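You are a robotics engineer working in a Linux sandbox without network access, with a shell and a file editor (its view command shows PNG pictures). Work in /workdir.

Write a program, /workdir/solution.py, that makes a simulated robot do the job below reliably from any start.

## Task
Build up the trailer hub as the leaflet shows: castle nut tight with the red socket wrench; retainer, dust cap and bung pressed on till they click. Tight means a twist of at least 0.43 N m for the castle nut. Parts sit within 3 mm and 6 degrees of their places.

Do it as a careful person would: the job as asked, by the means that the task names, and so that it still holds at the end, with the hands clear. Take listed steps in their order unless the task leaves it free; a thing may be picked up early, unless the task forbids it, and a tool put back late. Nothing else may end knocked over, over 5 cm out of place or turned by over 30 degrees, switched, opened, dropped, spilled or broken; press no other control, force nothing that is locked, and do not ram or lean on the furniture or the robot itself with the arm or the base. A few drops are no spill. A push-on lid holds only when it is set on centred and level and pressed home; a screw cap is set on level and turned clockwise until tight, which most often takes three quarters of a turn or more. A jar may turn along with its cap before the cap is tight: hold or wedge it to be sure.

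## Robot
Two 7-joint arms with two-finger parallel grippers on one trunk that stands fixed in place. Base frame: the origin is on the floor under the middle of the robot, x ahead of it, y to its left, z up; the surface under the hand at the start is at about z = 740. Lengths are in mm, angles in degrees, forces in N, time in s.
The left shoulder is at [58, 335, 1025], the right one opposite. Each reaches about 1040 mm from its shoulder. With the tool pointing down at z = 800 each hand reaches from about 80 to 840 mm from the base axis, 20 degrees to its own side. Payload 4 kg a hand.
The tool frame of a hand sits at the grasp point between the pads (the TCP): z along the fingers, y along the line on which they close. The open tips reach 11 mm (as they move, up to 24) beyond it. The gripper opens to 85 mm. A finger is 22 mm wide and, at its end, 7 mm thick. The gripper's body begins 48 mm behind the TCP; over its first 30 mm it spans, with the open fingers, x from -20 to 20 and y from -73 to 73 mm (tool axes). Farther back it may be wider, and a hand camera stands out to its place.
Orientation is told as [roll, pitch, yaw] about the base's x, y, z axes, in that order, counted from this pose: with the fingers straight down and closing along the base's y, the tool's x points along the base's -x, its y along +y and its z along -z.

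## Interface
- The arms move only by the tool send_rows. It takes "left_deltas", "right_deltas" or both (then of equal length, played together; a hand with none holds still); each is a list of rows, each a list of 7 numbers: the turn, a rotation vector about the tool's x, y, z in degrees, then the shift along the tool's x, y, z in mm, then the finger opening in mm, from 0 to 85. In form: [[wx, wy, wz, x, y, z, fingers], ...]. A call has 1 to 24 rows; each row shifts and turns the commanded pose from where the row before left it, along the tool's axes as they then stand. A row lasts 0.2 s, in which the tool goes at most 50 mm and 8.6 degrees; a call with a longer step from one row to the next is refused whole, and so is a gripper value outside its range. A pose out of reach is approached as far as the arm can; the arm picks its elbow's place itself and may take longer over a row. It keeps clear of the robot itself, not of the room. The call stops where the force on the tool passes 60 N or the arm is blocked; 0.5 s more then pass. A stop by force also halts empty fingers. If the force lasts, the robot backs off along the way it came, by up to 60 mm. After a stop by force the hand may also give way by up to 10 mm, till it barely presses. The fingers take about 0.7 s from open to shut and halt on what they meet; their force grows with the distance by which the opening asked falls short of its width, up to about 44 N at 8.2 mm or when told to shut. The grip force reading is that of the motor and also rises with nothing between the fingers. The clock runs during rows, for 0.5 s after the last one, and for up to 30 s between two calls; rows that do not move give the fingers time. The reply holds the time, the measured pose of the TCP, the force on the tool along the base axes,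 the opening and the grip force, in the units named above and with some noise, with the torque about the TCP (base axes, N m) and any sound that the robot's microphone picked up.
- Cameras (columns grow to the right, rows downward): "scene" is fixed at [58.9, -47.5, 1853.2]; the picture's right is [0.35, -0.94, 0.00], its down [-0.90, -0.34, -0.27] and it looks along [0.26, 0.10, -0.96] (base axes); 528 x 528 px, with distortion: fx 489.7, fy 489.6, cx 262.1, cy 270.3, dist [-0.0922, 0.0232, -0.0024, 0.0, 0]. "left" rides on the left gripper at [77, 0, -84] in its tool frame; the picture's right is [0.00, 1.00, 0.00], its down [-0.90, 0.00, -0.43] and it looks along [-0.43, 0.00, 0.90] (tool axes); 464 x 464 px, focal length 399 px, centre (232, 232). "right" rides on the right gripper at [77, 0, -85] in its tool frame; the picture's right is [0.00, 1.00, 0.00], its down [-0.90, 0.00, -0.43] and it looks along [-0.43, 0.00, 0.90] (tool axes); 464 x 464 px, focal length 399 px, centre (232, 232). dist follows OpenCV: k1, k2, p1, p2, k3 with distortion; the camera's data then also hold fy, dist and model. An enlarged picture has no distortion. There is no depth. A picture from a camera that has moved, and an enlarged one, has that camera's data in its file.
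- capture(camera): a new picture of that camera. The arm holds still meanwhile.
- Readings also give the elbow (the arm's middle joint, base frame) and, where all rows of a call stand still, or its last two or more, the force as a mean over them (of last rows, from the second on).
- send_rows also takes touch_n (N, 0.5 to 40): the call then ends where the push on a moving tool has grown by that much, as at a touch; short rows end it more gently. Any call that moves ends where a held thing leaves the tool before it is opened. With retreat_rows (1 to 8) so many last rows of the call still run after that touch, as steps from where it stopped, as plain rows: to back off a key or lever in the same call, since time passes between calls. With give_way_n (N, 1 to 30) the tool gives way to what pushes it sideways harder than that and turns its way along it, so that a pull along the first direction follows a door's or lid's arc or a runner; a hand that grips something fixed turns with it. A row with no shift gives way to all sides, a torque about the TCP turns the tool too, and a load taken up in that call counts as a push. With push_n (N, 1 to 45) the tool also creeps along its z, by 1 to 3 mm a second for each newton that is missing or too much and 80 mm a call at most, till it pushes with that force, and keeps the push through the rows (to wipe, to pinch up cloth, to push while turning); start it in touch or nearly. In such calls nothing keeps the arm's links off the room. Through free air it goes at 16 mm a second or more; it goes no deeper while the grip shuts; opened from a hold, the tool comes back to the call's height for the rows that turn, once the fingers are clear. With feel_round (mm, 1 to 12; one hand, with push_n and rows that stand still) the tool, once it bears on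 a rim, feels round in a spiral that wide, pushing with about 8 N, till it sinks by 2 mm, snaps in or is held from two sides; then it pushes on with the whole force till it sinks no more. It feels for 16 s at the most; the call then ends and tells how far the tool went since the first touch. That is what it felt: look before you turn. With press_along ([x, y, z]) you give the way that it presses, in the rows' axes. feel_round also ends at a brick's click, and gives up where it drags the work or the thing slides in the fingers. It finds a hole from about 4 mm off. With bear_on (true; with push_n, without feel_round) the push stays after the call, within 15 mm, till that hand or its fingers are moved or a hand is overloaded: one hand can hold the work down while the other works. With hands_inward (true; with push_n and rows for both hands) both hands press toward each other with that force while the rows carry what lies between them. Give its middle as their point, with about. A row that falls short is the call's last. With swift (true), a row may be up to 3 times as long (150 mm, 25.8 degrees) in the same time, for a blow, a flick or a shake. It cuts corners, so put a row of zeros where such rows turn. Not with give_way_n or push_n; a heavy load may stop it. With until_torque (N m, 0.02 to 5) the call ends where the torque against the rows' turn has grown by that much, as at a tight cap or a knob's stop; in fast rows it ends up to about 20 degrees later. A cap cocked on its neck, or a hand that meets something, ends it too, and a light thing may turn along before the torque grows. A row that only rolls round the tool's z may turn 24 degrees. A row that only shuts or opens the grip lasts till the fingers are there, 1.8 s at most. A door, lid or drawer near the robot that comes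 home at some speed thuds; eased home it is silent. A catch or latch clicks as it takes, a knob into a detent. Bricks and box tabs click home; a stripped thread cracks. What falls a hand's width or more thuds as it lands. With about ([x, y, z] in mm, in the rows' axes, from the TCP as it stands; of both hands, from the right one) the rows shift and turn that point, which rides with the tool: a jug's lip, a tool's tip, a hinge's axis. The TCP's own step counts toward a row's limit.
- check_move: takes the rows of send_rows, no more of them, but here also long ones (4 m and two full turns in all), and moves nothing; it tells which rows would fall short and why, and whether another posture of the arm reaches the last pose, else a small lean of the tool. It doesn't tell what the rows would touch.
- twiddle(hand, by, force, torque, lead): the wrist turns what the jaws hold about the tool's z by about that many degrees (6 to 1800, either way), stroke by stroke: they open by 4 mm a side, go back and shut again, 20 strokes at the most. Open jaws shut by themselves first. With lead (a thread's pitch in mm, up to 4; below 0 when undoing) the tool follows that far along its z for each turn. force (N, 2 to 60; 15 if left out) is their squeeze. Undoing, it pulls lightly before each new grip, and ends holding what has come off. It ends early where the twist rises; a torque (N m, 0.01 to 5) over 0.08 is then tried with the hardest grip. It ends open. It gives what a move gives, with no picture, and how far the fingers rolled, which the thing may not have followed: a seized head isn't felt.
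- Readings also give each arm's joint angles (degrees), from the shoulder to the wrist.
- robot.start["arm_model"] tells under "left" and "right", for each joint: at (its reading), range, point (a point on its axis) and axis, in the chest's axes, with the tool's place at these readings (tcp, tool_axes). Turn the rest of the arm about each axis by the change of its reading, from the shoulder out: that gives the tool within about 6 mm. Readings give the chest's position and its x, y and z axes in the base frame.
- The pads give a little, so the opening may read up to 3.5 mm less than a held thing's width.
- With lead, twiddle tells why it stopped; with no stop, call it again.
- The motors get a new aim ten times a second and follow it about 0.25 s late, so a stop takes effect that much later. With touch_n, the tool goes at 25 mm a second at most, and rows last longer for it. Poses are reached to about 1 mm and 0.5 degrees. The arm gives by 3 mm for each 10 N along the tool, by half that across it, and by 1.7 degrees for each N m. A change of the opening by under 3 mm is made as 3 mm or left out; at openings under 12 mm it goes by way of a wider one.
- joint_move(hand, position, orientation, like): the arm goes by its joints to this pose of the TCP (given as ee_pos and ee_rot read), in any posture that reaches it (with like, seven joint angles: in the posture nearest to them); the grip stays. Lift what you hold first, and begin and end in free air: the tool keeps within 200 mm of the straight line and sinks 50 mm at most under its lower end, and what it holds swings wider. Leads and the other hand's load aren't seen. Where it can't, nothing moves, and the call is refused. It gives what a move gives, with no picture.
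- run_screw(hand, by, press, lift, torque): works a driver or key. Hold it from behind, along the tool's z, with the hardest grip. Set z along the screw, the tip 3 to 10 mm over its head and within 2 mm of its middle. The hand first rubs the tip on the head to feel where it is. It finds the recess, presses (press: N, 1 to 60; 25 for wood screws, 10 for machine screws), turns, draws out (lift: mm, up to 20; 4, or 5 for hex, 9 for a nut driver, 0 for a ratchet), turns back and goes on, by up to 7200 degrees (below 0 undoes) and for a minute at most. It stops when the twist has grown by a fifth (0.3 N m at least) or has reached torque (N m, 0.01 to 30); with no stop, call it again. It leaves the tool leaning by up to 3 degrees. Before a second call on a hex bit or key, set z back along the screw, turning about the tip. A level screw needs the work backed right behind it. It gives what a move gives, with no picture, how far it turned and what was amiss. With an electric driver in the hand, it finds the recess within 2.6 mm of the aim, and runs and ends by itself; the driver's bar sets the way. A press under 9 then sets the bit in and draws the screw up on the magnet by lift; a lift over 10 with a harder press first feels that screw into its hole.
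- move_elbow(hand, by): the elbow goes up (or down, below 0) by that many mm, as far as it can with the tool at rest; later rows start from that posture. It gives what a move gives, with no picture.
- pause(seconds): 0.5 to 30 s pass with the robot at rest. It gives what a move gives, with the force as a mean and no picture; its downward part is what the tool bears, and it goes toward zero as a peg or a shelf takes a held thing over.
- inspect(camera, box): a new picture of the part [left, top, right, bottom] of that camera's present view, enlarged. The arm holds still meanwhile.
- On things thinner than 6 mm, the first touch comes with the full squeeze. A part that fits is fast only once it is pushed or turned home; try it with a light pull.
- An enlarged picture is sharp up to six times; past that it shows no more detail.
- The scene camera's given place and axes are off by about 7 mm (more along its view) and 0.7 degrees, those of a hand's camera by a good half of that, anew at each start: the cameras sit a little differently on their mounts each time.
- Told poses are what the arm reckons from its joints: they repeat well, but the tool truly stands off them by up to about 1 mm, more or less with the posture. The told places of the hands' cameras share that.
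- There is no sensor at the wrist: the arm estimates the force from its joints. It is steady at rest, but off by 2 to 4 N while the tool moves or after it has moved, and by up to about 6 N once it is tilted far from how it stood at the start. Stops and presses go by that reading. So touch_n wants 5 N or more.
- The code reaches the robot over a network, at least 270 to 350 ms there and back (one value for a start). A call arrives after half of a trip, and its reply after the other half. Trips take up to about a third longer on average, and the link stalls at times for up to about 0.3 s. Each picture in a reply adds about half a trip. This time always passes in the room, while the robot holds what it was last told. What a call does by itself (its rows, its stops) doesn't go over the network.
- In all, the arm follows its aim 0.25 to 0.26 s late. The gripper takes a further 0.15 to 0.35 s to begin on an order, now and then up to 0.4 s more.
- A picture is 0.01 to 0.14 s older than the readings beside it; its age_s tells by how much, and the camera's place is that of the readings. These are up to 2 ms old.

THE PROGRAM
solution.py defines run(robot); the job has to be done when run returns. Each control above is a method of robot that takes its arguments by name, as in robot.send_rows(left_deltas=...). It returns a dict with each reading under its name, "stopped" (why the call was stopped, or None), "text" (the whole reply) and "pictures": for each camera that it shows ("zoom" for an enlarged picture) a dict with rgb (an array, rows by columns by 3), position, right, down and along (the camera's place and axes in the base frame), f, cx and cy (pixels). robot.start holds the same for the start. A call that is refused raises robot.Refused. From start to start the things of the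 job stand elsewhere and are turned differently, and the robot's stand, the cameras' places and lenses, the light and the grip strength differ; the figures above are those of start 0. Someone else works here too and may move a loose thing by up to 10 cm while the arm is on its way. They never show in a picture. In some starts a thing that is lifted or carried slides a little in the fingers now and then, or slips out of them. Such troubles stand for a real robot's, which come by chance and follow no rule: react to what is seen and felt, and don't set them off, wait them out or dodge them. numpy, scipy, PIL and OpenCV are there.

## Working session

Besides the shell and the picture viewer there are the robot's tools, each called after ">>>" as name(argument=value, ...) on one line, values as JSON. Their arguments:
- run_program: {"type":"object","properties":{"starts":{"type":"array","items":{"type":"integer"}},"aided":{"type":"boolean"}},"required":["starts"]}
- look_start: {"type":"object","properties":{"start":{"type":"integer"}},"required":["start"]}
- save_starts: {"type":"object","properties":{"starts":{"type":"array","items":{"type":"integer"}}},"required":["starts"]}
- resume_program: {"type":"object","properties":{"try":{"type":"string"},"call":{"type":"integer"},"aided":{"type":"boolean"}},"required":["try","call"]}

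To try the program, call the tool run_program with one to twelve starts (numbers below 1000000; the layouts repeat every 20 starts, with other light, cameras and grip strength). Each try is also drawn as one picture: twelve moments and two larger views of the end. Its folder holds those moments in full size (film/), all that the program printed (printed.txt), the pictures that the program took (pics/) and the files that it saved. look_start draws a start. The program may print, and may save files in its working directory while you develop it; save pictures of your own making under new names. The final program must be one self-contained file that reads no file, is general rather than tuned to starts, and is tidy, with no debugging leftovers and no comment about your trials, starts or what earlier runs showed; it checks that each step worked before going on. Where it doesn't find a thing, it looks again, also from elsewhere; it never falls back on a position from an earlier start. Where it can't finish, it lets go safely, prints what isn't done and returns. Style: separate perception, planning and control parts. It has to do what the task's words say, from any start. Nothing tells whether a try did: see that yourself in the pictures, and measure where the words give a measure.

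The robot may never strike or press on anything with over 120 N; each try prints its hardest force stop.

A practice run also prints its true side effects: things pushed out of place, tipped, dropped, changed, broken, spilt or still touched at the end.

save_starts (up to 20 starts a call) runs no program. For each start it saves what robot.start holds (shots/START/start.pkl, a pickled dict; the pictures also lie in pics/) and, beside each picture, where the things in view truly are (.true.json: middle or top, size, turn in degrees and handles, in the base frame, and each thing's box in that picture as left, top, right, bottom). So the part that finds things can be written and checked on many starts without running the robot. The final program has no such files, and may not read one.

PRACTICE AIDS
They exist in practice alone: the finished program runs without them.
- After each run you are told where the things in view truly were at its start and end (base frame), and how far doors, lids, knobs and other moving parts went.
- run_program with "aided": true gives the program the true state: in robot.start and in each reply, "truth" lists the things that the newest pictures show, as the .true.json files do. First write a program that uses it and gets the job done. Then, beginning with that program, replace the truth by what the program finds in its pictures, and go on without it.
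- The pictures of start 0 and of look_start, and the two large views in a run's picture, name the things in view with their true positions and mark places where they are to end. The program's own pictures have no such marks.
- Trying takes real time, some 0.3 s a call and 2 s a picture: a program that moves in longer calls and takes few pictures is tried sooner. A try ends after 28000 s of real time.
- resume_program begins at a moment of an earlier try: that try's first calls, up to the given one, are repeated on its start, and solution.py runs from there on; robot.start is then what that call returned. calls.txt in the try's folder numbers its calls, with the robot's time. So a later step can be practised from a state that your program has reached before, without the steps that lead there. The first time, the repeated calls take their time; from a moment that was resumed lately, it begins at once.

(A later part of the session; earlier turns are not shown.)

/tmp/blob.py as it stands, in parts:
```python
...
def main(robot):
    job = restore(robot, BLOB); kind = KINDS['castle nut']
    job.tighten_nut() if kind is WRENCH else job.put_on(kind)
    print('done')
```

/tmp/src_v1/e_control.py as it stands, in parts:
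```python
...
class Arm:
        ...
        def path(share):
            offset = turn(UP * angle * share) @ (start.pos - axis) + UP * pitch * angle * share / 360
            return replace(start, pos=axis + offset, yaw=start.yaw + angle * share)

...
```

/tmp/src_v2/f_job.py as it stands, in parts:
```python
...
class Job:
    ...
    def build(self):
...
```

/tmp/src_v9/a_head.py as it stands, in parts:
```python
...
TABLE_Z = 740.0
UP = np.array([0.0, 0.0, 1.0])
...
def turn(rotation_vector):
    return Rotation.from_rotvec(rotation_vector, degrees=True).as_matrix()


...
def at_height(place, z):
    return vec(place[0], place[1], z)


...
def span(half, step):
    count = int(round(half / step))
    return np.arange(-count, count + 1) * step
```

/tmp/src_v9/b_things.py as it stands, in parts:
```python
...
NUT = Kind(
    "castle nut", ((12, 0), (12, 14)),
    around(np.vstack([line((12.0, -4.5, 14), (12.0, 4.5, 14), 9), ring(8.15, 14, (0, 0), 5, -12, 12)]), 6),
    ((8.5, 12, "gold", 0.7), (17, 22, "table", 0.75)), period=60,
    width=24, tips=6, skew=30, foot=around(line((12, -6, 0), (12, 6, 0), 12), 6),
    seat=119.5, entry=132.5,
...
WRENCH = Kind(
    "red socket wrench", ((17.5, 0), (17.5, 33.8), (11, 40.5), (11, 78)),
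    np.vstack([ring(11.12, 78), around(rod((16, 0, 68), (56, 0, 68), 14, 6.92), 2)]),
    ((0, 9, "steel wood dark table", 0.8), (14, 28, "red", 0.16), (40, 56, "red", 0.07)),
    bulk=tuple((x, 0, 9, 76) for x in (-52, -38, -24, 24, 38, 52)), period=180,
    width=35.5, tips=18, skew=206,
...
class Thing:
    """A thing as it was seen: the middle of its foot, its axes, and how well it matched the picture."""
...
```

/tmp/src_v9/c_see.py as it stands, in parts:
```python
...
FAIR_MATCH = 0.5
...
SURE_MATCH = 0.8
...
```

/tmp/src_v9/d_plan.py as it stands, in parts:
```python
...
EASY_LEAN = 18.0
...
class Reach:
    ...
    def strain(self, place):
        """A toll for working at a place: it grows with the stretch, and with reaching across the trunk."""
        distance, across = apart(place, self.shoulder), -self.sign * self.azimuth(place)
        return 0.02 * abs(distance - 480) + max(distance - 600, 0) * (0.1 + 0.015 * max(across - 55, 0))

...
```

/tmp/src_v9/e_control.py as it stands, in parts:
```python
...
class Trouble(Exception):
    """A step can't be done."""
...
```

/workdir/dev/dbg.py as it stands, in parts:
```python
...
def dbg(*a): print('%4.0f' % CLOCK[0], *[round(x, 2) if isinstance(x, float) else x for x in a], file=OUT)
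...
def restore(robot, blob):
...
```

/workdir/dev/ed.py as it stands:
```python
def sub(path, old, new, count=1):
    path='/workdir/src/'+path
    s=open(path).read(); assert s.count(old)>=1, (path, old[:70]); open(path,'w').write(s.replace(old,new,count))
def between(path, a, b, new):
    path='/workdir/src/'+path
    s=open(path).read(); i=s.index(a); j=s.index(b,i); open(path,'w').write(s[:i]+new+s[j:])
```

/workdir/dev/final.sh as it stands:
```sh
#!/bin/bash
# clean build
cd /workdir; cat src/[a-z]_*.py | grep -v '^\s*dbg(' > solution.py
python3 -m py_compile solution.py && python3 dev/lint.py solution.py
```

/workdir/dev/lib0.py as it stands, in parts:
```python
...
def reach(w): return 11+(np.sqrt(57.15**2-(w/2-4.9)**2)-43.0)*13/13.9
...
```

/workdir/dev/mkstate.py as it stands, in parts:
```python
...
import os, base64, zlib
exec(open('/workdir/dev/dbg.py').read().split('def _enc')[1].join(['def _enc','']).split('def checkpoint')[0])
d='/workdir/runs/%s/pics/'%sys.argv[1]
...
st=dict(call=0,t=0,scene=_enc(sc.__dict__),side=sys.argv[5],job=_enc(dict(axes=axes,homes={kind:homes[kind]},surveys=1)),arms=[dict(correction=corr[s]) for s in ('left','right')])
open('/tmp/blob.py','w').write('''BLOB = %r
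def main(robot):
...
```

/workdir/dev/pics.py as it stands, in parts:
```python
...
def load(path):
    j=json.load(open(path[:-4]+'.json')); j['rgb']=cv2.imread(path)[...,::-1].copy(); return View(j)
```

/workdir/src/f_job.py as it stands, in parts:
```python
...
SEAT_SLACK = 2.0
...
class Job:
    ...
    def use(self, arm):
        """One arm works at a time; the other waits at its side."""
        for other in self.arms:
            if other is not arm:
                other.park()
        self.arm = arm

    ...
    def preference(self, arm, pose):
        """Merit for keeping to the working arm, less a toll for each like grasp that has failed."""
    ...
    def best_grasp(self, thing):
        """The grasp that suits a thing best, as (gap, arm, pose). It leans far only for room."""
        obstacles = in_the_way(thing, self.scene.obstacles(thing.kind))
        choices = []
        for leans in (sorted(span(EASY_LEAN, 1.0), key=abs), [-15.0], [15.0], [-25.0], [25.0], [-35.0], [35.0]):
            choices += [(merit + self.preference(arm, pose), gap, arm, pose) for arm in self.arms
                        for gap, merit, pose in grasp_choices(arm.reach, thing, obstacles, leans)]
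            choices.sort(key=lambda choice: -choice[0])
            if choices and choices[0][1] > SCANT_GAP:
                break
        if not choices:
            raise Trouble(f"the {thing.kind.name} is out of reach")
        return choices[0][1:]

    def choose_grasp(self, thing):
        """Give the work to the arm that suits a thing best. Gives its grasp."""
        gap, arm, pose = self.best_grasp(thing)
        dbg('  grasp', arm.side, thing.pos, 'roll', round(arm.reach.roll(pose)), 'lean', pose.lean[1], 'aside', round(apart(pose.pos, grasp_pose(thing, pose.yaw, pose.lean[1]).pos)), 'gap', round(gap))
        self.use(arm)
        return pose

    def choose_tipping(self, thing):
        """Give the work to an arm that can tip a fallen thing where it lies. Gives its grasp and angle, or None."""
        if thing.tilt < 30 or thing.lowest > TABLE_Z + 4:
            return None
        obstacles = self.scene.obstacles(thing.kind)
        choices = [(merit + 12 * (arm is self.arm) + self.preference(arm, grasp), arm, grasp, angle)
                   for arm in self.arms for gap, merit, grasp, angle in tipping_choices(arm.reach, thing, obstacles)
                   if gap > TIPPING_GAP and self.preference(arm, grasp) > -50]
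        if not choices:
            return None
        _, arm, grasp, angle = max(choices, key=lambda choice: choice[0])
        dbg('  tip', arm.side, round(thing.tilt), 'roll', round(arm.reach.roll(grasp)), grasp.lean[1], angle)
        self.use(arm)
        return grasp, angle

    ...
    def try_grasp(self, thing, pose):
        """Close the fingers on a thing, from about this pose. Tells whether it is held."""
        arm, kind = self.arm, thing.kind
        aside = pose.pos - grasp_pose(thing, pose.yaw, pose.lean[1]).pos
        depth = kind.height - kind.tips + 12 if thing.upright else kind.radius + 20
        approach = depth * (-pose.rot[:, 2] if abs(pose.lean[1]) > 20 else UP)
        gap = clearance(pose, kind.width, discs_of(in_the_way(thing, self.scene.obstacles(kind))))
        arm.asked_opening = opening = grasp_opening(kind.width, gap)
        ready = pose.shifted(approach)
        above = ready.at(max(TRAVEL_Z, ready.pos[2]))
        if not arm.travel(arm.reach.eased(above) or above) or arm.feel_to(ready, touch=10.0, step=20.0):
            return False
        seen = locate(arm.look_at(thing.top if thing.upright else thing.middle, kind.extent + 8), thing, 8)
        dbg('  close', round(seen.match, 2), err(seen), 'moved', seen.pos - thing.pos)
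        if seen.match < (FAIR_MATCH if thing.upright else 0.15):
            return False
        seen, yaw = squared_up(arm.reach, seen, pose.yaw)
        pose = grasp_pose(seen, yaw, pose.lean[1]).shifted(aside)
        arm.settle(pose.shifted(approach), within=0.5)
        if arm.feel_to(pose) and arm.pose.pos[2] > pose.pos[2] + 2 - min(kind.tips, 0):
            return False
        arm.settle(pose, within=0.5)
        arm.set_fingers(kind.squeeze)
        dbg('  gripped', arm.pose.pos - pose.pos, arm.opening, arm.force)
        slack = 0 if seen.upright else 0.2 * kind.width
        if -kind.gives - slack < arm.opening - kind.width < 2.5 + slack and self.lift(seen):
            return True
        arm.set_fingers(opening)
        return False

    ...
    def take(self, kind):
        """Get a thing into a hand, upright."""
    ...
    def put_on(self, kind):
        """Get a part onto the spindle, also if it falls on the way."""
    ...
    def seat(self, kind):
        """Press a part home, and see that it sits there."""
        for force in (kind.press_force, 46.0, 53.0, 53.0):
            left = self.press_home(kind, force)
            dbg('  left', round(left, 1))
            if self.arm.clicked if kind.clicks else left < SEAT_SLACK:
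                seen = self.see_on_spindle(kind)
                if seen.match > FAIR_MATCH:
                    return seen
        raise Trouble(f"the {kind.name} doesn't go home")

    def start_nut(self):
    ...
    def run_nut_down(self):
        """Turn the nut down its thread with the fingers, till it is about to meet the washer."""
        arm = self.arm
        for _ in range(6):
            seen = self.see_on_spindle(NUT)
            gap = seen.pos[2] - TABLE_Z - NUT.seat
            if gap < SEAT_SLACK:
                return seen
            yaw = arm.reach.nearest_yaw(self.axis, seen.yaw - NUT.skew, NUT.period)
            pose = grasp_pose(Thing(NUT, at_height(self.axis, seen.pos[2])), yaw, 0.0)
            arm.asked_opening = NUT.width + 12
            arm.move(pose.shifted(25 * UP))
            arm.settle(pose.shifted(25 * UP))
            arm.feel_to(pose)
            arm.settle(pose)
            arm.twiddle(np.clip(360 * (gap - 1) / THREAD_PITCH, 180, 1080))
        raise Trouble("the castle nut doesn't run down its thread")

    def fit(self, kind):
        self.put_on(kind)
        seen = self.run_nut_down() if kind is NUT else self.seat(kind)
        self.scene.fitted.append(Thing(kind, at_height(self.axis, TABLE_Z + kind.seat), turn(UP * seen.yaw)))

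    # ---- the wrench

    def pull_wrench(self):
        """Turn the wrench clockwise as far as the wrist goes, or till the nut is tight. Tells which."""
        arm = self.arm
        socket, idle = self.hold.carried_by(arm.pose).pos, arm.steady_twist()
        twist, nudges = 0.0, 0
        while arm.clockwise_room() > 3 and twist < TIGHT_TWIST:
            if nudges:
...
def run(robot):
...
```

```bash
cd /workdir; cat > /tmp/e2.py <<'EOF'
import sys; sys.path.insert(0, 'dev')
from ed import *
f = 'f_job.py'
sub(f, '''        """Press a part home, and see that it sits there."""
''', '''        """Press a part home, and see that it sits there. Gives it, or None."""
''')
sub(f, '''            if self.arm.clicked if kind.clicks else left < SEAT_SLACK:
''', '''            if left < -kind.height / 2:
                break
            if self.arm.clicked if kind.clicks else left < SEAT_SLACK:
''')
sub(f, '''        raise Trouble(f"the {kind.name} doesn't go home")
''', '''        return None
''')
sub(f, '''till it is about to meet the washer."""''', '''till it is about to meet the washer. Gives it, or None."""''')
sub(f, '''        raise Trouble("the castle nut doesn't run down its thread")
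''', '''        return None
''')
between(f, "    def fit(self, kind):", "    # ---- the wrench", '''    def fit(self, kind):
        """Put a part on and bring it to its place. If it doesn't get there, it is looked for and put on anew."""
        for _ in range(3):
            self.put_on(kind)
            seen = self.run_nut_down() if kind is NUT else self.seat(kind)
            if seen is not None:
                self.scene.fitted.append(Thing(kind, at_height(self.axis, TABLE_Z + kind.seat), turn(UP * seen.yaw)))
                return
            self.scene.fallen[kind] = self.axis
        raise Trouble(f"the {kind.name} doesn't go home")

''')
sub(f, '''        if seen.match < (FAIR_MATCH if thing.upright else 0.15):
''', '''        may_be_hidden = not thing.upright or (kind in self.scene.fallen and thing.match > SURE_MATCH)
        if seen.match < (0.15 if may_be_hidden else FAIR_MATCH):
''')
sub(f, '''        choices = []
        for leans in (sorted(span(EASY_LEAN''', '''        home = self.homes.get(WRENCH) if thing.kind is WRENCH else None
        tolls = {arm: arm.reach.strain(home.pos) if home else 0.0 for arm in self.arms}
        choices = []
        for leans in (sorted(span(EASY_LEAN''')
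sub(f, "choices += [(merit + self.preference(arm, pose), gap, arm, pose) for arm in self.arms", "choices += [(merit + self.preference(arm, pose) - tolls[arm], gap, arm, pose) for arm in self.arms")
sub(f, '''        """The grasp that suits a thing best, as (gap, arm, pose). It leans far only for room."""
''', '''        """The grasp that suits a thing best, as (gap, arm, pose).

        It leans far only for room, and the wrench goes to an arm that can put it back.
        """
''')
EOF
python3 /tmp/e2.py; dev/final.sh; cat dev/build.sh; cat > /tmp/xa.py <<'EOF'
def exp(job):
    kind = next(k for k in job.scene.fallen)
    dbg('kind', kind.name, [k.name for k in job.scene.fallen])
    _hunt = Job.hunt; t0 = [None]
    def hunt(job, *a):
        t0[0] = t0[0] or CLOCK[0]
        if CLOCK[0] > t0[0] + 300: raise Trouble('time')
        return _hunt(job, *a)
    Job.hunt = hunt
    try:
        job.take(kind); print('taken', CLOCK[0] - t0[0])
    except Trouble as e: print('trouble', e)
EOF
python3 dev/res.py 051_start2009 dropped_castle_nut /tmp/xa.py
```

```text
unused top: []
unused in choose_grasp {'gap'}
#!/bin/bash
# build.sh [extra dev file]
cd /workdir; cat src/[a-z]_*.py > /tmp/sol.py
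if [ -n "$1" ]; then cat /tmp/sol.py "$@" > solution.py; else cp /tmp/sol.py solution.py; fi
python3 -m py_compile solution.py
/workdir/runs/051_start2009 call 199 t 372.9
```

```bash
cd /workdir; python3 - <<'EOF'
import sys; sys.path.insert(0, 'dev')
from ed import *
sub('f_job.py', "        gap, arm, pose = self.best_grasp(thing)\n", "        _, arm, pose = self.best_grasp(thing)\n")
sub('f_job.py', "'gap', round(gap))\n        self.use(arm)\n        return pose", "'gap', round(_))\n        self.use(arm)\n        return pose")
import pickle, base64, subprocess
B = {}
for r, l in (('2009', 'dropped_castle_nut'), ('2006', 'dropped_castle_nut'), ('2013', 'dropped_rubber_bung')):
    v = pickle.load(open(f'runs/051_start{r}/ck.pkl', 'rb'))[l]; st = pickle.loads(v)
    print(r, st['call'], st['t']); B[st['t']] = base64.b64encode(v)
open('/tmp/blob.py', 'w').write('BLOBS = %r\ndef main(robot): exp(restore(robot, BLOBS[min(BLOBS, key=lambda t: abs(t - robot.start["time"]))]))\n' % B)
subprocess.run(['dev/build.sh', 'dev/dbg.py', '/tmp/blob.py', '/tmp/xa.py'])
EOF
```

```text
2009 199 372.9
2006 513 1156.9
2013 613 1343.2
```

>>> resume_program(try="051_start2009", call=199, aided=true)

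```text
start 2009: the program ran to its end; ended at 424 s after 24 calls; force stops 0; side effects: axle nut is still touched; picture: runs/052_start2009/film.png
truly, at the start (base frame, mm): grease seal middle [554.0, 64.0, 744.0], turned 62.0 degrees; large bearing middle [380.0, 5.0, 747.0], turned 30.0 degrees; hub casting middle [571.0, 206.0, 775.0], turned 38.0 degrees; small bearing middle [372.0, 248.0, 747.0], turned 147.0 degrees; spindle washer middle [420.0, -240.0, 760.0], turned -90.0 degrees; castle nut middle [396.0, -78.0, 747.0], turned -15.0 degrees; nut retainer middle [340.0, -107.0, 746.0], turned -63.0 degrees; dust cap middle [646.0, -177.0, 759.0], turned 90.0 degrees; rubber bung middle [558.0, -237.0, 747.0], turned 178.0 degrees
truly, at the end (base frame, mm): large bearing middle [530.0, -100.0, 806.0], turned 33.0 degrees; hub casting middle [530.0, -100.0, 825.0], turned 0.0 degrees; small bearing middle [372.0, 248.0, 747.0], turned 147.0 degrees; spindle washer middle [420.0, -240.0, 760.0], turned -90.0 degrees; castle nut middle [507.0, -93.0, 887.0], turned -145.0 degrees; nut retainer middle [340.0, -107.0, 746.0], turned -63.0 degrees; dust cap middle [646.0, -177.0, 759.0], turned 90.0 degrees; rubber bung middle [558.0, -237.0, 747.0], turned 178.0 degrees; trailer hub leaflet middle [871.0, -88.0, 873.0], turned -71.0 degrees; red socket wrench middle [581.0, -462.0, 779.0], turned -51.0 degrees
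taken 47.099999999999966
```

```bash
cd /workdir; cat runs/052_start2009/dbg.txt | cut -c1-200; ls runs | tail -3; tail -c 600 solution.py
```

```text
 374 kind castle nut ['castle nut']
 377   seen 0.46 over seat 1.1 tilt 0 e(23.1 -6.8 0.6 y4 t0)
 385     fits [(0.11, 0.41, 0, 824), (0.09, 0.39, 0, 824), (0.04, 0.35, 108, 740), (0.04, 0.35, 23, 825), (0.03, 0.33, 90, 740)]
 385   fallen? [439.6 -44.6 750. ] 0.41 0 824 e(-17.7 14.7 -36.0 y-1 t0)
 385     fits [(0.58, 0.88, 0, 860), (0.57, 0.87, 0, 860), (0.35, 0.65, 180, 860), (0.18, 0.52, 60, 860), (0.12, 0.46, 170, 860)]
 385   fallen? [468.7 -64.7 750. ] 0.88 0 860 e(-0.3 -0.8 0.0 y-1 t0)
 385   grasp right [505.7 -94.8 860. ] roll 203 lean 0.0 aside 6 gap 9
 410   close 0.96 e(0.6 0.4 0.0 y-1 t0) moved [0.9 1.1 0. ]
 422   gripped [-0.6 -0.5  0.2] 23.9 [-0.1  0.2 -0.9]
051_start2015
051_start2018
052_start2009
a/EnLCv5zzro52Hbo/UL8+AP/32j+UdJRianEBAABHQELAAAAAAABqcgEAAIl1ZXUu'}
def main(robot): exp(restore(robot, BLOBS[min(BLOBS, key=lambda t: abs(t - robot.start["time"]))]))
def exp(job):
    kind = next(k for k in job.scene.fallen)
    dbg('kind', kind.name, [k.name for k in job.scene.fallen])
    _hunt = Job.hunt; t0 = [None]
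    def hunt(job, *a):
        t0[0] = t0[0] or CLOCK[0]
        if CLOCK[0] > t0[0] + 300: raise Trouble('time')
        return _hunt(job, *a)
    Job.hunt = hunt
    try:
        job.take(kind); print('taken', CLOCK[0] - t0[0])
    except Trouble as e: print('trouble', e)
```

View /workdir/runs/052_start2009/film.png

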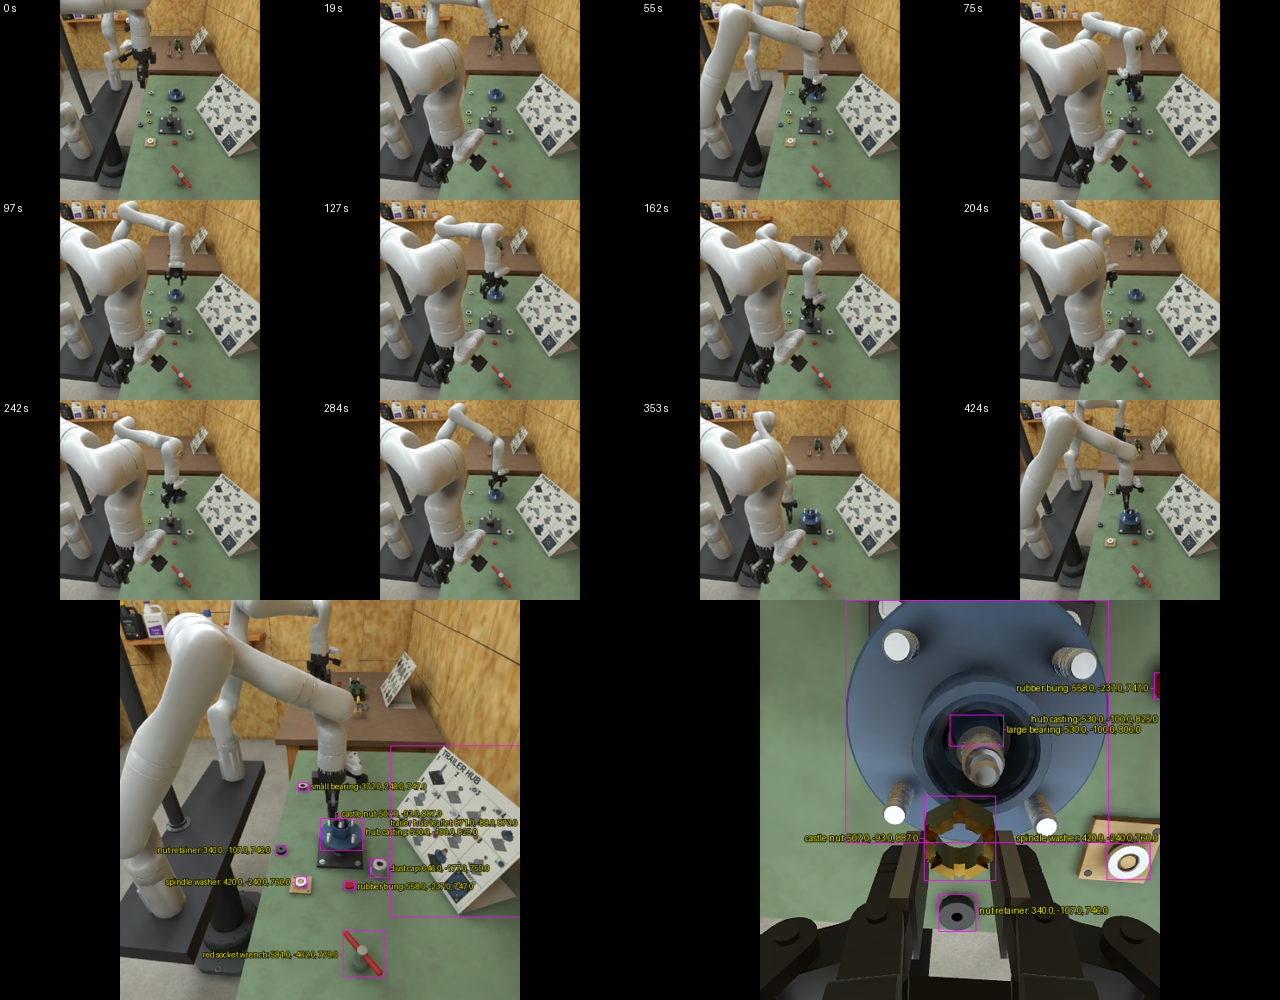

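>>> resume_program(try="051_start2006", call=513, aided=true)

```text
start 2006: the program ran to its end; ended at 1195 s after 17 calls; force stops 0; side effects: axle nut is still touched; picture: runs/053_start2006/film.png
truly, at the start (base frame, mm): grease seal middle [368.0, 46.0, 744.0], turned -139.0 degrees; large bearing middle [483.0, 178.0, 747.0], turned -71.0 degrees; hub casting middle [525.0, 337.0, 775.0], turned 174.0 degrees; small bearing middle [414.0, 161.0, 747.0], turned 64.0 degrees; spindle washer middle [420.0, -90.0, 760.0], turned -90.0 degrees; castle nut middle [595.0, -128.0, 747.0], turned -70.0 degrees; nut retainer middle [389.0, -249.0, 746.0], turned 130.0 degrees; dust cap middle [482.0, -233.0, 759.0], turned -149.0 degrees; rubber bung middle [354.0, -122.0, 747.0], turned 136.0 degrees
truly, at the end (base frame, mm): large bearing middle [530.0, 50.0, 806.0], turned -174.0 degrees; hub casting middle [530.0, 50.0, 825.0], turned 180.0 degrees; small bearing middle [414.0, 161.0, 747.0], turned 64.0 degrees; spindle washer middle [420.0, -90.0, 760.0], turned -90.0 degrees; castle nut middle [529.0, 28.0, 887.0], turned 83.0 degrees; nut retainer middle [389.0, -249.0, 746.0], turned 130.0 degrees; dust cap middle [483.0, -232.0, 759.0], turned -71.0 degrees; rubber bung middle [356.0, -121.0, 747.0], turned 20.0 degrees; trailer hub leaflet middle [860.0, -44.0, 873.0], turned -73.0 degrees; red socket wrench middle [636.0, -284.0, 779.0], turned 83.0 degrees
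taken 33.69999999999982
```

>>> resume_program(try="051_start2013", call=613, aided=true)

```text
start 2013: the program ran to its end; ended at 1412 s after 35 calls; force stops 0; side effects: axle bung is still touched; picture: runs/054_start2013/film.png
truly, at the start (base frame, mm): grease seal middle [354.0, -20.0, 744.0], turned -143.0 degrees; large bearing middle [438.0, 411.0, 747.0], turned -18.0 degrees; hub casting middle [572.0, 277.0, 775.0], turned 147.0 degrees; small bearing middle [502.0, 145.0, 747.0], turned -29.0 degrees; spindle washer middle [420.0, -140.0, 760.0], turned -90.0 degrees; castle nut middle [677.0, -172.0, 747.0], turned -158.0 degrees; nut retainer middle [661.0, -234.0, 746.0], turned 21.0 degrees; dust cap middle [662.0, 19.0, 759.0], turned -164.0 degrees; rubber bung middle [554.0, -123.0, 747.0], turned -49.0 degrees; red socket wrench middle [488.0, -362.0, 779.0], turned -89.0 degrees
truly, at the end (base frame, mm): hub casting middle [530.0, 0.0, 825.0], turned -180.0 degrees; small bearing middle [503.0, 146.0, 747.0], turned -104.0 degrees; spindle washer middle [420.0, -140.0, 760.0], turned -90.0 degrees; castle nut middle [676.0, -171.0, 747.0], turned 82.0 degrees; nut retainer middle [662.0, -233.0, 746.0], turned 135.0 degrees; dust cap middle [662.0, 20.0, 759.0], turned -144.0 degrees; rubber bung middle [546.0, -233.0, 766.0], turned 52.0 degrees; red socket wrench middle [488.0, -364.0, 779.0], turned -89.0 degrees; trailer hub leaflet middle [843.0, 33.0, 873.0], turned -97.0 degrees
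taken 63.799999999999955
```

```bash
cd /workdir; dev/final.sh; wc -l solution.py; grep -n "dbg\|VERBOSE\|truth\|open(\|pickle\|traceback\|sleep" solution.py; awk 'length > 120' solution.py | wc -l; cp solution.py /tmp/sol_055.py; rm -rf /tmp/src_v10; cp -r src /tmp/src_v10; python3 -c "import solution; print('ok')"; grep -n "#" solution.py | grep -v "# ====\|# ----" | cut -c1-170
```

```text
unused top: []
2235 solution.py
0
ok
74:# The things of the job
76:# An outline lists points on a thing's edges, from the middle of its foot. A row holds the point,
77:# the edge's direction there and, where the edge is the side of a round rod, the rod's signed radius.
111:    profile: tuple                # (radius, height) of the corners of its body, from the foot up
112:    outline: np.ndarray           # the edges that show from above when it stands upright
113:    zones: tuple                  # (inner radius, outer radius, materials, share) as seen from above
114:    bulk: tuple = ()              # (x, y, radius, height) of upright cylinders round what stands out
115:    period: float = 0.0           # the turn after which it looks the same; 0 for a round thing
116:    stand: float = 0.0            # how far over the table it is laid out
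118:    width: float = 0.0            # between the pads
119:    squeeze: float = 0.0          # the opening to ask for, to hold it
120:    gives: float = 2.0            # how much narrower the grip may read
121:    tips: float = 0.0             # how low the finger tips are sent; for a low rim, they brush the table
122:    skew: float = 0.0             # its yaw less the hand's, when held
123:    foot: np.ndarray = None       # its lower edge
126:    seat: float = 0.0             # the height of its place on the spindle, over the table
127:    entry: float = 0.0            # it is well onto the spindle once it is this low
128:    press_opening: float = 19.0   # the opening at which the finger tips bear on its top
129:    press_lean: float = 0.0       # the lean at which the palm passes the spindle's tip meanwhile
133:    materials: str = "steel"      # the colours by which it is spotted after a fall
134:    colour_share: float = 0.5     # how far up its height the middle of these colours lies
135:    details: np.ndarray = None    # its edges besides those of the profile
136:    lying: tuple = ((90, 0),)     # the ways it rests on its side, as its tilt and its turn about its own axis
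137:    waist: float = 0.0            # where the pads take it when it isn't upright
138:    upset: float = 90.0           # how far it is tipped at one go when it is upside down
275:# The hub as level discs (x, y, height, radius), which leave the room under its flange free.
358:# Perception
361:# Colours as (log red/green, log blue/green, log green), counted from the table's colour.
667:    coloured[3 * rows // 5:, :2 * columns // 9] = coloured[3 * rows // 5:, -2 * columns // 9:] = 0    # the fingers
856:# Planning
1048:    boxes = [(-11, 11, inner, half + 9, tips + 2), (-12, 12, inner, half + 14, tips - 8),      # fingers
1049:             (-17, 17, 0, half + 30, -18), (-21, 21, 0, max(65, half + 35), -45),              # palm
1050:             (-56, 100, 0, 25, -80), (-42, 42, 0, 42, -92), (30, 82, 0, 52, -126)]             # wrist
1136:        # A low rim is taken near the lower corner of leaning pads.
1140:        # The pads overlap the waist as far as their lowest corner, which stays off the table, lets them.
1307:# Control
1332:        self.failures = []      # the poses in which it failed to grasp
1509:# The job
1527:        self.loose = {}         # by kind, the things as they were last seen standing
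1528:        self.fallen = {}        # by kind, where a thing that fell is to be looked for
1530:        self.misses = []        # the sightings at which a grasp has failed
```

>>> run_program(starts=[3000,3001,3002,3003,3004,3005,3006,3007,3008,3009,3010,3011], aided=false)

```text
start 3000: the program ran to its end; ended at 1123 s after 551 calls; force stops 0; side effects: none; picture: runs/055_start3000/film.png
truly, at the start (base frame, mm): grease seal middle [604.0, 178.0, 744.0], turned 43.0 degrees; large bearing middle [652.0, 421.0, 747.0], turned 26.0 degrees; hub casting middle [384.0, 294.0, 775.0], turned -169.0 degrees; small bearing middle [601.0, 302.0, 747.0], turned -155.0 degrees; spindle washer middle [370.0, 10.0, 760.0], turned -90.0 degrees; castle nut middle [279.0, 25.0, 747.0], turned 102.0 degrees; nut retainer middle [296.0, -225.0, 746.0], turned 55.0 degrees; dust cap middle [341.0, 102.0, 759.0], turned -121.0 degrees; rubber bung middle [514.0, 10.0, 747.0], turned -176.0 degrees; red socket wrench middle [552.0, -115.0, 779.0], turned -115.0 degrees
truly, at the end (base frame, mm): hub casting middle [480.0, 150.0, 825.0], turned 176.0 degrees; castle nut middle [480.0, 150.0, 866.0], turned 7.0 degrees; dust cap middle [480.0, 150.0, 875.0], turned -140.0 degrees; rubber bung middle [480.0, 150.0, 897.0], turned -84.0 degrees
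The hub is built up.

start 3001: the program ran to its end; ended at 1120 s after 554 calls; force stops 0; side effects: none; picture: runs/055_start3001/film.png
truly, at the start (base frame, mm): grease seal middle [427.0, 334.0, 744.0], turned 51.0 degrees; large bearing middle [388.0, 157.0, 747.0], turned 66.0 degrees; hub casting middle [513.0, 179.0, 775.0], turned -5.0 degrees; small bearing middle [632.0, 407.0, 747.0], turned -15.0 degrees; spindle washer middle [470.0, -90.0, 760.0], turned -90.0 degrees; castle nut middle [719.0, 1.0, 747.0], turned 129.0 degrees; nut retainer middle [448.0, -8.0, 746.0], turned 52.0 degrees; dust cap middle [584.0, -230.0, 759.0], turned 29.0 degrees; rubber bung middle [516.0, -372.0, 747.0], turned 126.0 degrees; red socket wrench middle [694.0, -319.0, 779.0], turned -114.0 degrees
truly, at the end (base frame, mm): hub casting middle [580.0, 50.0, 825.0], turned 85.0 degrees; castle nut middle [580.0, 50.0, 866.0], turned -115.0 degrees; dust cap middle [580.0, 50.0, 875.0], turned 55.0 degrees; rubber bung middle [580.0, 50.0, 897.0], turned 168.0 degrees; red socket wrench middle [694.0, -321.0, 779.0], turned -114.0 degrees
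The hub is built up.

start 3002: the program ran to its end; ended at 1069 s after 531 calls; force stops 0; side effects: none; picture: runs/055_start3002/film.png
truly, at the start (base frame, mm): grease seal middle [420.0, 236.0, 744.0], turned -170.0 degrees; large bearing middle [282.0, 174.0, 747.0], turned 13.0 degrees; hub casting middle [425.0, 386.0, 775.0], turned -27.0 degrees; small bearing middle [290.0, 406.0, 747.0], turned 40.0 degrees; spindle washer middle [320.0, -90.0, 760.0], turned -90.0 degrees; castle nut middle [402.0, -61.0, 747.0], turned 33.0 degrees; nut retainer middle [269.0, -192.0, 746.0], turned -75.0 degrees; dust cap middle [303.0, -290.0, 759.0], turned 9.0 degrees; rubber bung middle [481.0, -131.0, 747.0], turned -53.0 degrees; red socket wrench middle [495.0, -286.0, 779.0], turned -102.0 degrees
truly, at the end (base frame, mm): hub casting middle [430.0, 50.0, 825.0], turned 4.0 degrees; nut retainer middle [430.0, 50.0, 871.0], turned -50.0 degrees; dust cap middle [430.0, 50.0, 875.0], turned 44.0 degrees; rubber bung middle [430.0, 50.0, 896.0], turned -32.0 degrees; red socket wrench middle [493.0, -283.0, 779.0], turned -103.0 degrees
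The hub is built up.

start 3003: the program ran to its end; ended at 1104 s after 541 calls; force stops 0; side effects: none; picture: runs/055_start3003/film.png
truly, at the start (base frame, mm): grease seal middle [371.0, 58.0, 744.0], turned 30.0 degrees; large bearing middle [605.0, 149.0, 747.0], turned -60.0 degrees; hub casting middle [461.0, 200.0, 775.0], turned 21.0 degrees; small bearing middle [483.0, 354.0, 747.0], turned -139.0 degrees; spindle washer middle [420.0, -140.0, 760.0], turned -90.0 degrees; castle nut middle [358.0, -86.0, 747.0], turned 48.0 degrees; nut retainer middle [510.0, -235.0, 746.0], turned 118.0 degrees; dust cap middle [386.0, -253.0, 759.0], turned 164.0 degrees; rubber bung middle [617.0, -193.0, 747.0], turned -100.0 degrees; red socket wrench middle [597.0, -336.0, 779.0], turned -107.0 degrees
truly, at the end (base frame, mm): hub casting middle [530.0, 0.0, 825.0], turned -2.0 degrees; castle nut middle [530.0, 0.0, 866.0], turned 175.0 degrees; dust cap middle [530.0, 0.0, 875.0], turned -175.0 degrees; rubber bung middle [530.0, 0.0, 897.0], turned -109.0 degrees; red socket wrench middle [597.0, -337.0, 779.0], turned -107.0 degrees
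The hub is built up.

start 3004: the program ran to its end; ended at 1105 s after 509 calls; force stops 0; side effects: none; picture: runs/055_start3004/film.png
truly, at the start (base frame, mm): grease seal middle [396.0, 99.0, 744.0], turned 150.0 degrees; large bearing middle [388.0, -45.0, 747.0], turned 68.0 degrees; hub casting middle [472.0, 335.0, 775.0], turned 36.0 degrees; small bearing middle [485.0, 169.0, 747.0], turned 5.0 degrees; spindle washer middle [420.0, -140.0, 760.0], turned -90.0 degrees; castle nut middle [371.0, -218.0, 747.0], turned 163.0 degrees; nut retainer middle [573.0, -216.0, 746.0], turned 108.0 degrees; dust cap middle [481.0, -246.0, 759.0], turned -21.0 degrees; rubber bung middle [573.0, -145.0, 747.0], turned 88.0 degrees; red socket wrench middle [537.0, -368.0, 779.0], turned -104.0 degrees
truly, at the end (base frame, mm): hub casting middle [530.0, 0.0, 825.0], turned -4.0 degrees; spindle washer middle [530.0, 0.0, 857.0], turned -109.0 degrees; castle nut middle [530.0, 0.0, 866.0], turned 153.0 degrees; dust cap middle [530.0, 0.0, 875.0], turned 2.0 degrees; rubber bung middle [530.0, 0.0, 897.0], turned 154.0 degrees; red socket wrench middle [536.0, -368.0, 779.0], turned -105.0 degrees
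The hub is built up.

start 3005: the program ran to its end; ended at 1116 s after 545 calls; force stops 0; side effects: none; picture: runs/055_start3005/film.png
truly, at the start (base frame, mm): grease seal middle [305.0, 168.0, 744.0], turned -99.0 degrees; large bearing middle [272.0, 343.0, 747.0], turned 162.0 degrees; hub casting middle [459.0, 186.0, 775.0], turned 55.0 degrees; small bearing middle [350.0, 325.0, 747.0], turned -85.0 degrees; spindle washer middle [320.0, -140.0, 760.0], turned -90.0 degrees; castle nut middle [580.0, 5.0, 747.0], turned 58.0 degrees; nut retainer middle [471.0, -163.0, 746.0], turned 110.0 degrees; dust cap middle [299.0, -274.0, 759.0], turned -4.0 degrees; rubber bung middle [544.0, -67.0, 747.0], turned 47.0 degrees; red socket wrench middle [564.0, -317.0, 779.0], turned -89.0 degrees
truly, at the end (base frame, mm): hub casting middle [430.0, 0.0, 825.0], turned 91.0 degrees; castle nut middle [430.0, 0.0, 866.0], turned -100.0 degrees; dust cap middle [430.0, 0.0, 875.0], turned 24.0 degrees; rubber bung middle [430.0, 0.0, 897.0], turned 110.0 degrees; red socket wrench middle [564.0, -317.0, 779.0], turned -89.0 degrees
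The hub is built up.

start 3006: the program ran to its end; ended at 1314 s after 615 calls; force stops 0; side effects: none; picture: runs/055_start3006/film.png
truly, at the start (base frame, mm): grease seal middle [368.0, 46.0, 744.0], turned -139.0 degrees; large bearing middle [483.0, 178.0, 747.0], turned -71.0 degrees; hub casting middle [525.0, 337.0, 775.0], turned 174.0 degrees; small bearing middle [414.0, 161.0, 747.0], turned 64.0 degrees; spindle washer middle [420.0, -90.0, 760.0], turned -90.0 degrees; castle nut middle [595.0, -128.0, 747.0], turned -70.0 degrees; nut retainer middle [389.0, -249.0, 746.0], turned 130.0 degrees; dust cap middle [482.0, -233.0, 759.0], turned -149.0 degrees; rubber bung middle [354.0, -122.0, 747.0], turned 136.0 degrees; red socket wrench middle [637.0, -283.0, 779.0], turned -97.0 degrees
truly, at the end (base frame, mm): hub casting middle [530.0, 50.0, 825.0], turned 179.0 degrees; spindle washer middle [530.0, 49.0, 857.0], turned -109.0 degrees; nut retainer middle [530.0, 50.0, 871.0], turned 153.0 degrees; dust cap middle [530.0, 50.0, 875.0], turned -123.0 degrees; rubber bung middle [530.0, 50.0, 896.0], turned 150.0 degrees; red socket wrench middle [636.0, -283.0, 779.0], turned -97.0 degrees
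The hub is built up.

start 3007: the program ran to its end; ended at 1127 s after 524 calls; force stops 0; side effects: none; picture: runs/055_start3007/film.png
truly, at the start (base frame, mm): grease seal middle [332.0, -4.0, 744.0], turned -108.0 degrees; large bearing middle [403.0, 82.0, 747.0], turned -60.0 degrees; hub casting middle [538.0, 218.0, 775.0], turned 77.0 degrees; small bearing middle [404.0, 272.0, 747.0], turned 67.0 degrees; spindle washer middle [370.0, -190.0, 760.0], turned -90.0 degrees; castle nut middle [620.0, -114.0, 747.0], turned 34.0 degrees; nut retainer middle [436.0, -322.0, 746.0], turned -72.0 degrees; dust cap middle [374.0, -427.0, 759.0], turned 113.0 degrees; rubber bung middle [307.0, -105.0, 747.0], turned 136.0 degrees; red socket wrench middle [531.0, -262.0, 779.0], turned -124.0 degrees
truly, at the end (base frame, mm): hub casting middle [480.0, -50.0, 825.0], turned 88.0 degrees; spindle washer middle [479.0, -50.0, 857.0], turned -89.0 degrees; dust cap middle [480.0, -50.0, 875.0], turned 161.0 degrees; rubber bung middle [480.0, -50.0, 896.0], turned 108.0 degrees; red socket wrench middle [530.0, -261.0, 779.0], turned -125.0 degrees
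The hub is built up.

start 3008: the program ran to its end; ended at 1344 s after 705 calls; force stops 0; side effects: none; picture: runs/055_start3008/film.png
truly, at the start (base frame, mm): grease seal middle [393.0, 391.0, 744.0], turned 26.0 degrees; large bearing middle [437.0, 79.0, 747.0], turned 171.0 degrees; hub casting middle [613.0, 269.0, 775.0], turned -44.0 degrees; small bearing middle [581.0, 98.0, 747.0], turned 35.0 degrees; spindle washer middle [420.0, -190.0, 760.0], turned -90.0 degrees; castle nut middle [543.0, -191.0, 747.0], turned -25.0 degrees; nut retainer middle [436.0, -291.0, 746.0], turned 5.0 degrees; dust cap middle [673.0, -107.0, 759.0], turned 62.0 degrees; rubber bung middle [550.0, -442.0, 747.0], turned -129.0 degrees; red socket wrench middle [476.0, -412.0, 779.0], turned -83.0 degrees
truly, at the end (base frame, mm): hub casting middle [530.0, -50.0, 825.0], turned -2.0 degrees; small bearing middle [530.0, -50.0, 848.0], turned 43.0 degrees; spindle washer middle [530.0, -50.0, 857.0], turned -122.0 degrees; dust cap middle [530.0, -50.0, 875.0], turned 69.0 degrees; rubber bung middle [530.0, -50.0, 897.0], turned -99.0 degrees; red socket wrench middle [475.0, -413.0, 779.0], turned 97.0 degrees
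The hub is built up.

start 3009: the program ran to its end; ended at 1216 s after 622 calls; force stops 0; side effects: none; picture: runs/055_start3009/film.png
truly, at the start (base frame, mm): grease seal middle [554.0, 64.0, 744.0], turned 62.0 degrees; large bearing middle [380.0, 5.0, 747.0], turned 30.0 degrees; hub casting middle [571.0, 206.0, 775.0], turned 38.0 degrees; small bearing middle [372.0, 248.0, 747.0], turned 147.0 degrees; spindle washer middle [420.0, -240.0, 760.0], turned -90.0 degrees; castle nut middle [396.0, -78.0, 747.0], turned -15.0 degrees; nut retainer middle [340.0, -107.0, 746.0], turned -63.0 degrees; dust cap middle [646.0, -177.0, 759.0], turned 90.0 degrees; rubber bung middle [558.0, -237.0, 747.0], turned 178.0 degrees; red socket wrench middle [581.0, -462.0, 779.0], turned -51.0 degrees
truly, at the end (base frame, mm): hub casting middle [530.0, -100.0, 825.0], turned 89.0 degrees; small bearing middle [530.0, -100.0, 848.0], turned 111.0 degrees; dust cap middle [530.0, -100.0, 875.0], turned 142.0 degrees; rubber bung middle [530.0, -100.0, 896.0], turned -106.0 degrees; red socket wrench middle [581.0, -459.0, 779.0], turned -51.0 degrees
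The hub is built up.

start 3010: the program ran to its end; ended at 1326 s after 639 calls; force stops 0; side effects: none; picture: runs/055_start3010/film.png
truly, at the start (base frame, mm): grease seal middle [572.0, 165.0, 744.0], turned 101.0 degrees; large bearing middle [270.0, 79.0, 747.0], turned 68.0 degrees; hub casting middle [380.0, 277.0, 775.0], turned -78.0 degrees; small bearing middle [283.0, 156.0, 747.0], turned -166.0 degrees; spindle washer middle [320.0, -40.0, 760.0], turned -90.0 degrees; castle nut middle [438.0, -166.0, 747.0], turned 151.0 degrees; nut retainer middle [299.0, -251.0, 746.0], turned -102.0 degrees; dust cap middle [528.0, -9.0, 759.0], turned -69.0 degrees; rubber bung middle [461.0, -99.0, 747.0], turned 83.0 degrees; red socket wrench middle [563.0, -202.0, 779.0], turned -89.0 degrees
truly, at the end (base frame, mm): hub casting middle [430.0, 100.0, 825.0], turned -91.0 degrees; dust cap middle [430.0, 100.0, 875.0], turned 16.0 degrees; rubber bung middle [430.0, 100.0, 896.0], turned 103.0 degrees
The hub is built up.

start 3011: the program ran to its end; ended at 1297 s after 637 calls; force stops 0; side effects: none; picture: runs/055_start3011/film.png
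truly, at the start (base frame, mm): grease seal middle [412.0, 87.0, 744.0], turned -69.0 degrees; large bearing middle [461.0, 203.0, 747.0], turned -106.0 degrees; hub casting middle [682.0, 248.0, 775.0], turned 178.0 degrees; small bearing middle [549.0, 336.0, 747.0], turned -60.0 degrees; spindle washer middle [470.0, -140.0, 760.0], turned -90.0 degrees; castle nut middle [653.0, -280.0, 747.0], turned -138.0 degrees; nut retainer middle [422.0, -1.0, 746.0], turned -35.0 degrees; dust cap middle [622.0, -138.0, 759.0], turned 18.0 degrees; rubber bung middle [491.0, 45.0, 747.0], turned 106.0 degrees; red socket wrench middle [569.0, -262.0, 779.0], turned -86.0 degrees
truly, at the end (base frame, mm): hub casting middle [580.0, 0.0, 825.0], turned 174.0 degrees; small bearing middle [580.0, 0.0, 848.0], turned -96.0 degrees; dust cap middle [580.0, 0.0, 875.0], turned 134.0 degrees; rubber bung middle [580.0, 0.0, 896.0], turned -42.0 degrees; red socket wrench middle [569.0, -263.0, 779.0], turned -86.0 degrees
The hub is built up.
```

```bash
cd /workdir; ls runs/055_start3000 runs/055_start3000/film; cat runs/055_start3000/printed.txt; cmp solution.py /tmp/sol_055.py && echo same; python3 - <<'EOF'
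import cv2, numpy as np
ims=[]
for s in range(3000,3012):
    im=cv2.imread(f'runs/055_start{s}/film.png')
    a=im[600:1000,120:520].copy(); cv2.putText(a,str(s),(5,20),0,0.7,(0,255,255),2); ims.append(a)
cv2.imwrite('/tmp/ends.png',np.vstack([np.hstack(ims[i:i+4]) for i in range(0,12,4)]))
EOF
for s in $(seq 3000 3011); do echo $s $(grep -ci "left the tool" runs/055_start$s/calls.txt) $(grep -ci thud runs/055_start$s/calls.txt); done; head -5 runs/055_start3008/calls.txt
```

```text
runs/055_start3000:
calls.txt
film
film.png
pics
printed.txt
solution.py

runs/055_start3000/film:
00_0s.png
01_35s.png
02_85s.png
03_115s.png
04_161s.png
05_226s.png
06_318s.png
07_441s.png
08_705s.png
09_828s.png
10_970s.png
11_1123s.png
The hub is built up.
same
3000 0 0
3001 0 0
3002 0 0
3003 0 0
3004 0 0
3005 0 0
3006 0 0
3007 0 0
3008 0 0
3009 0 0
3010 0 0
3011 0 0
1 5.5 s send_rows
2 6.9 s send_rows
3 12.5 s send_rows
4 13.9 s send_rows
5 16.2 s send_rows
```

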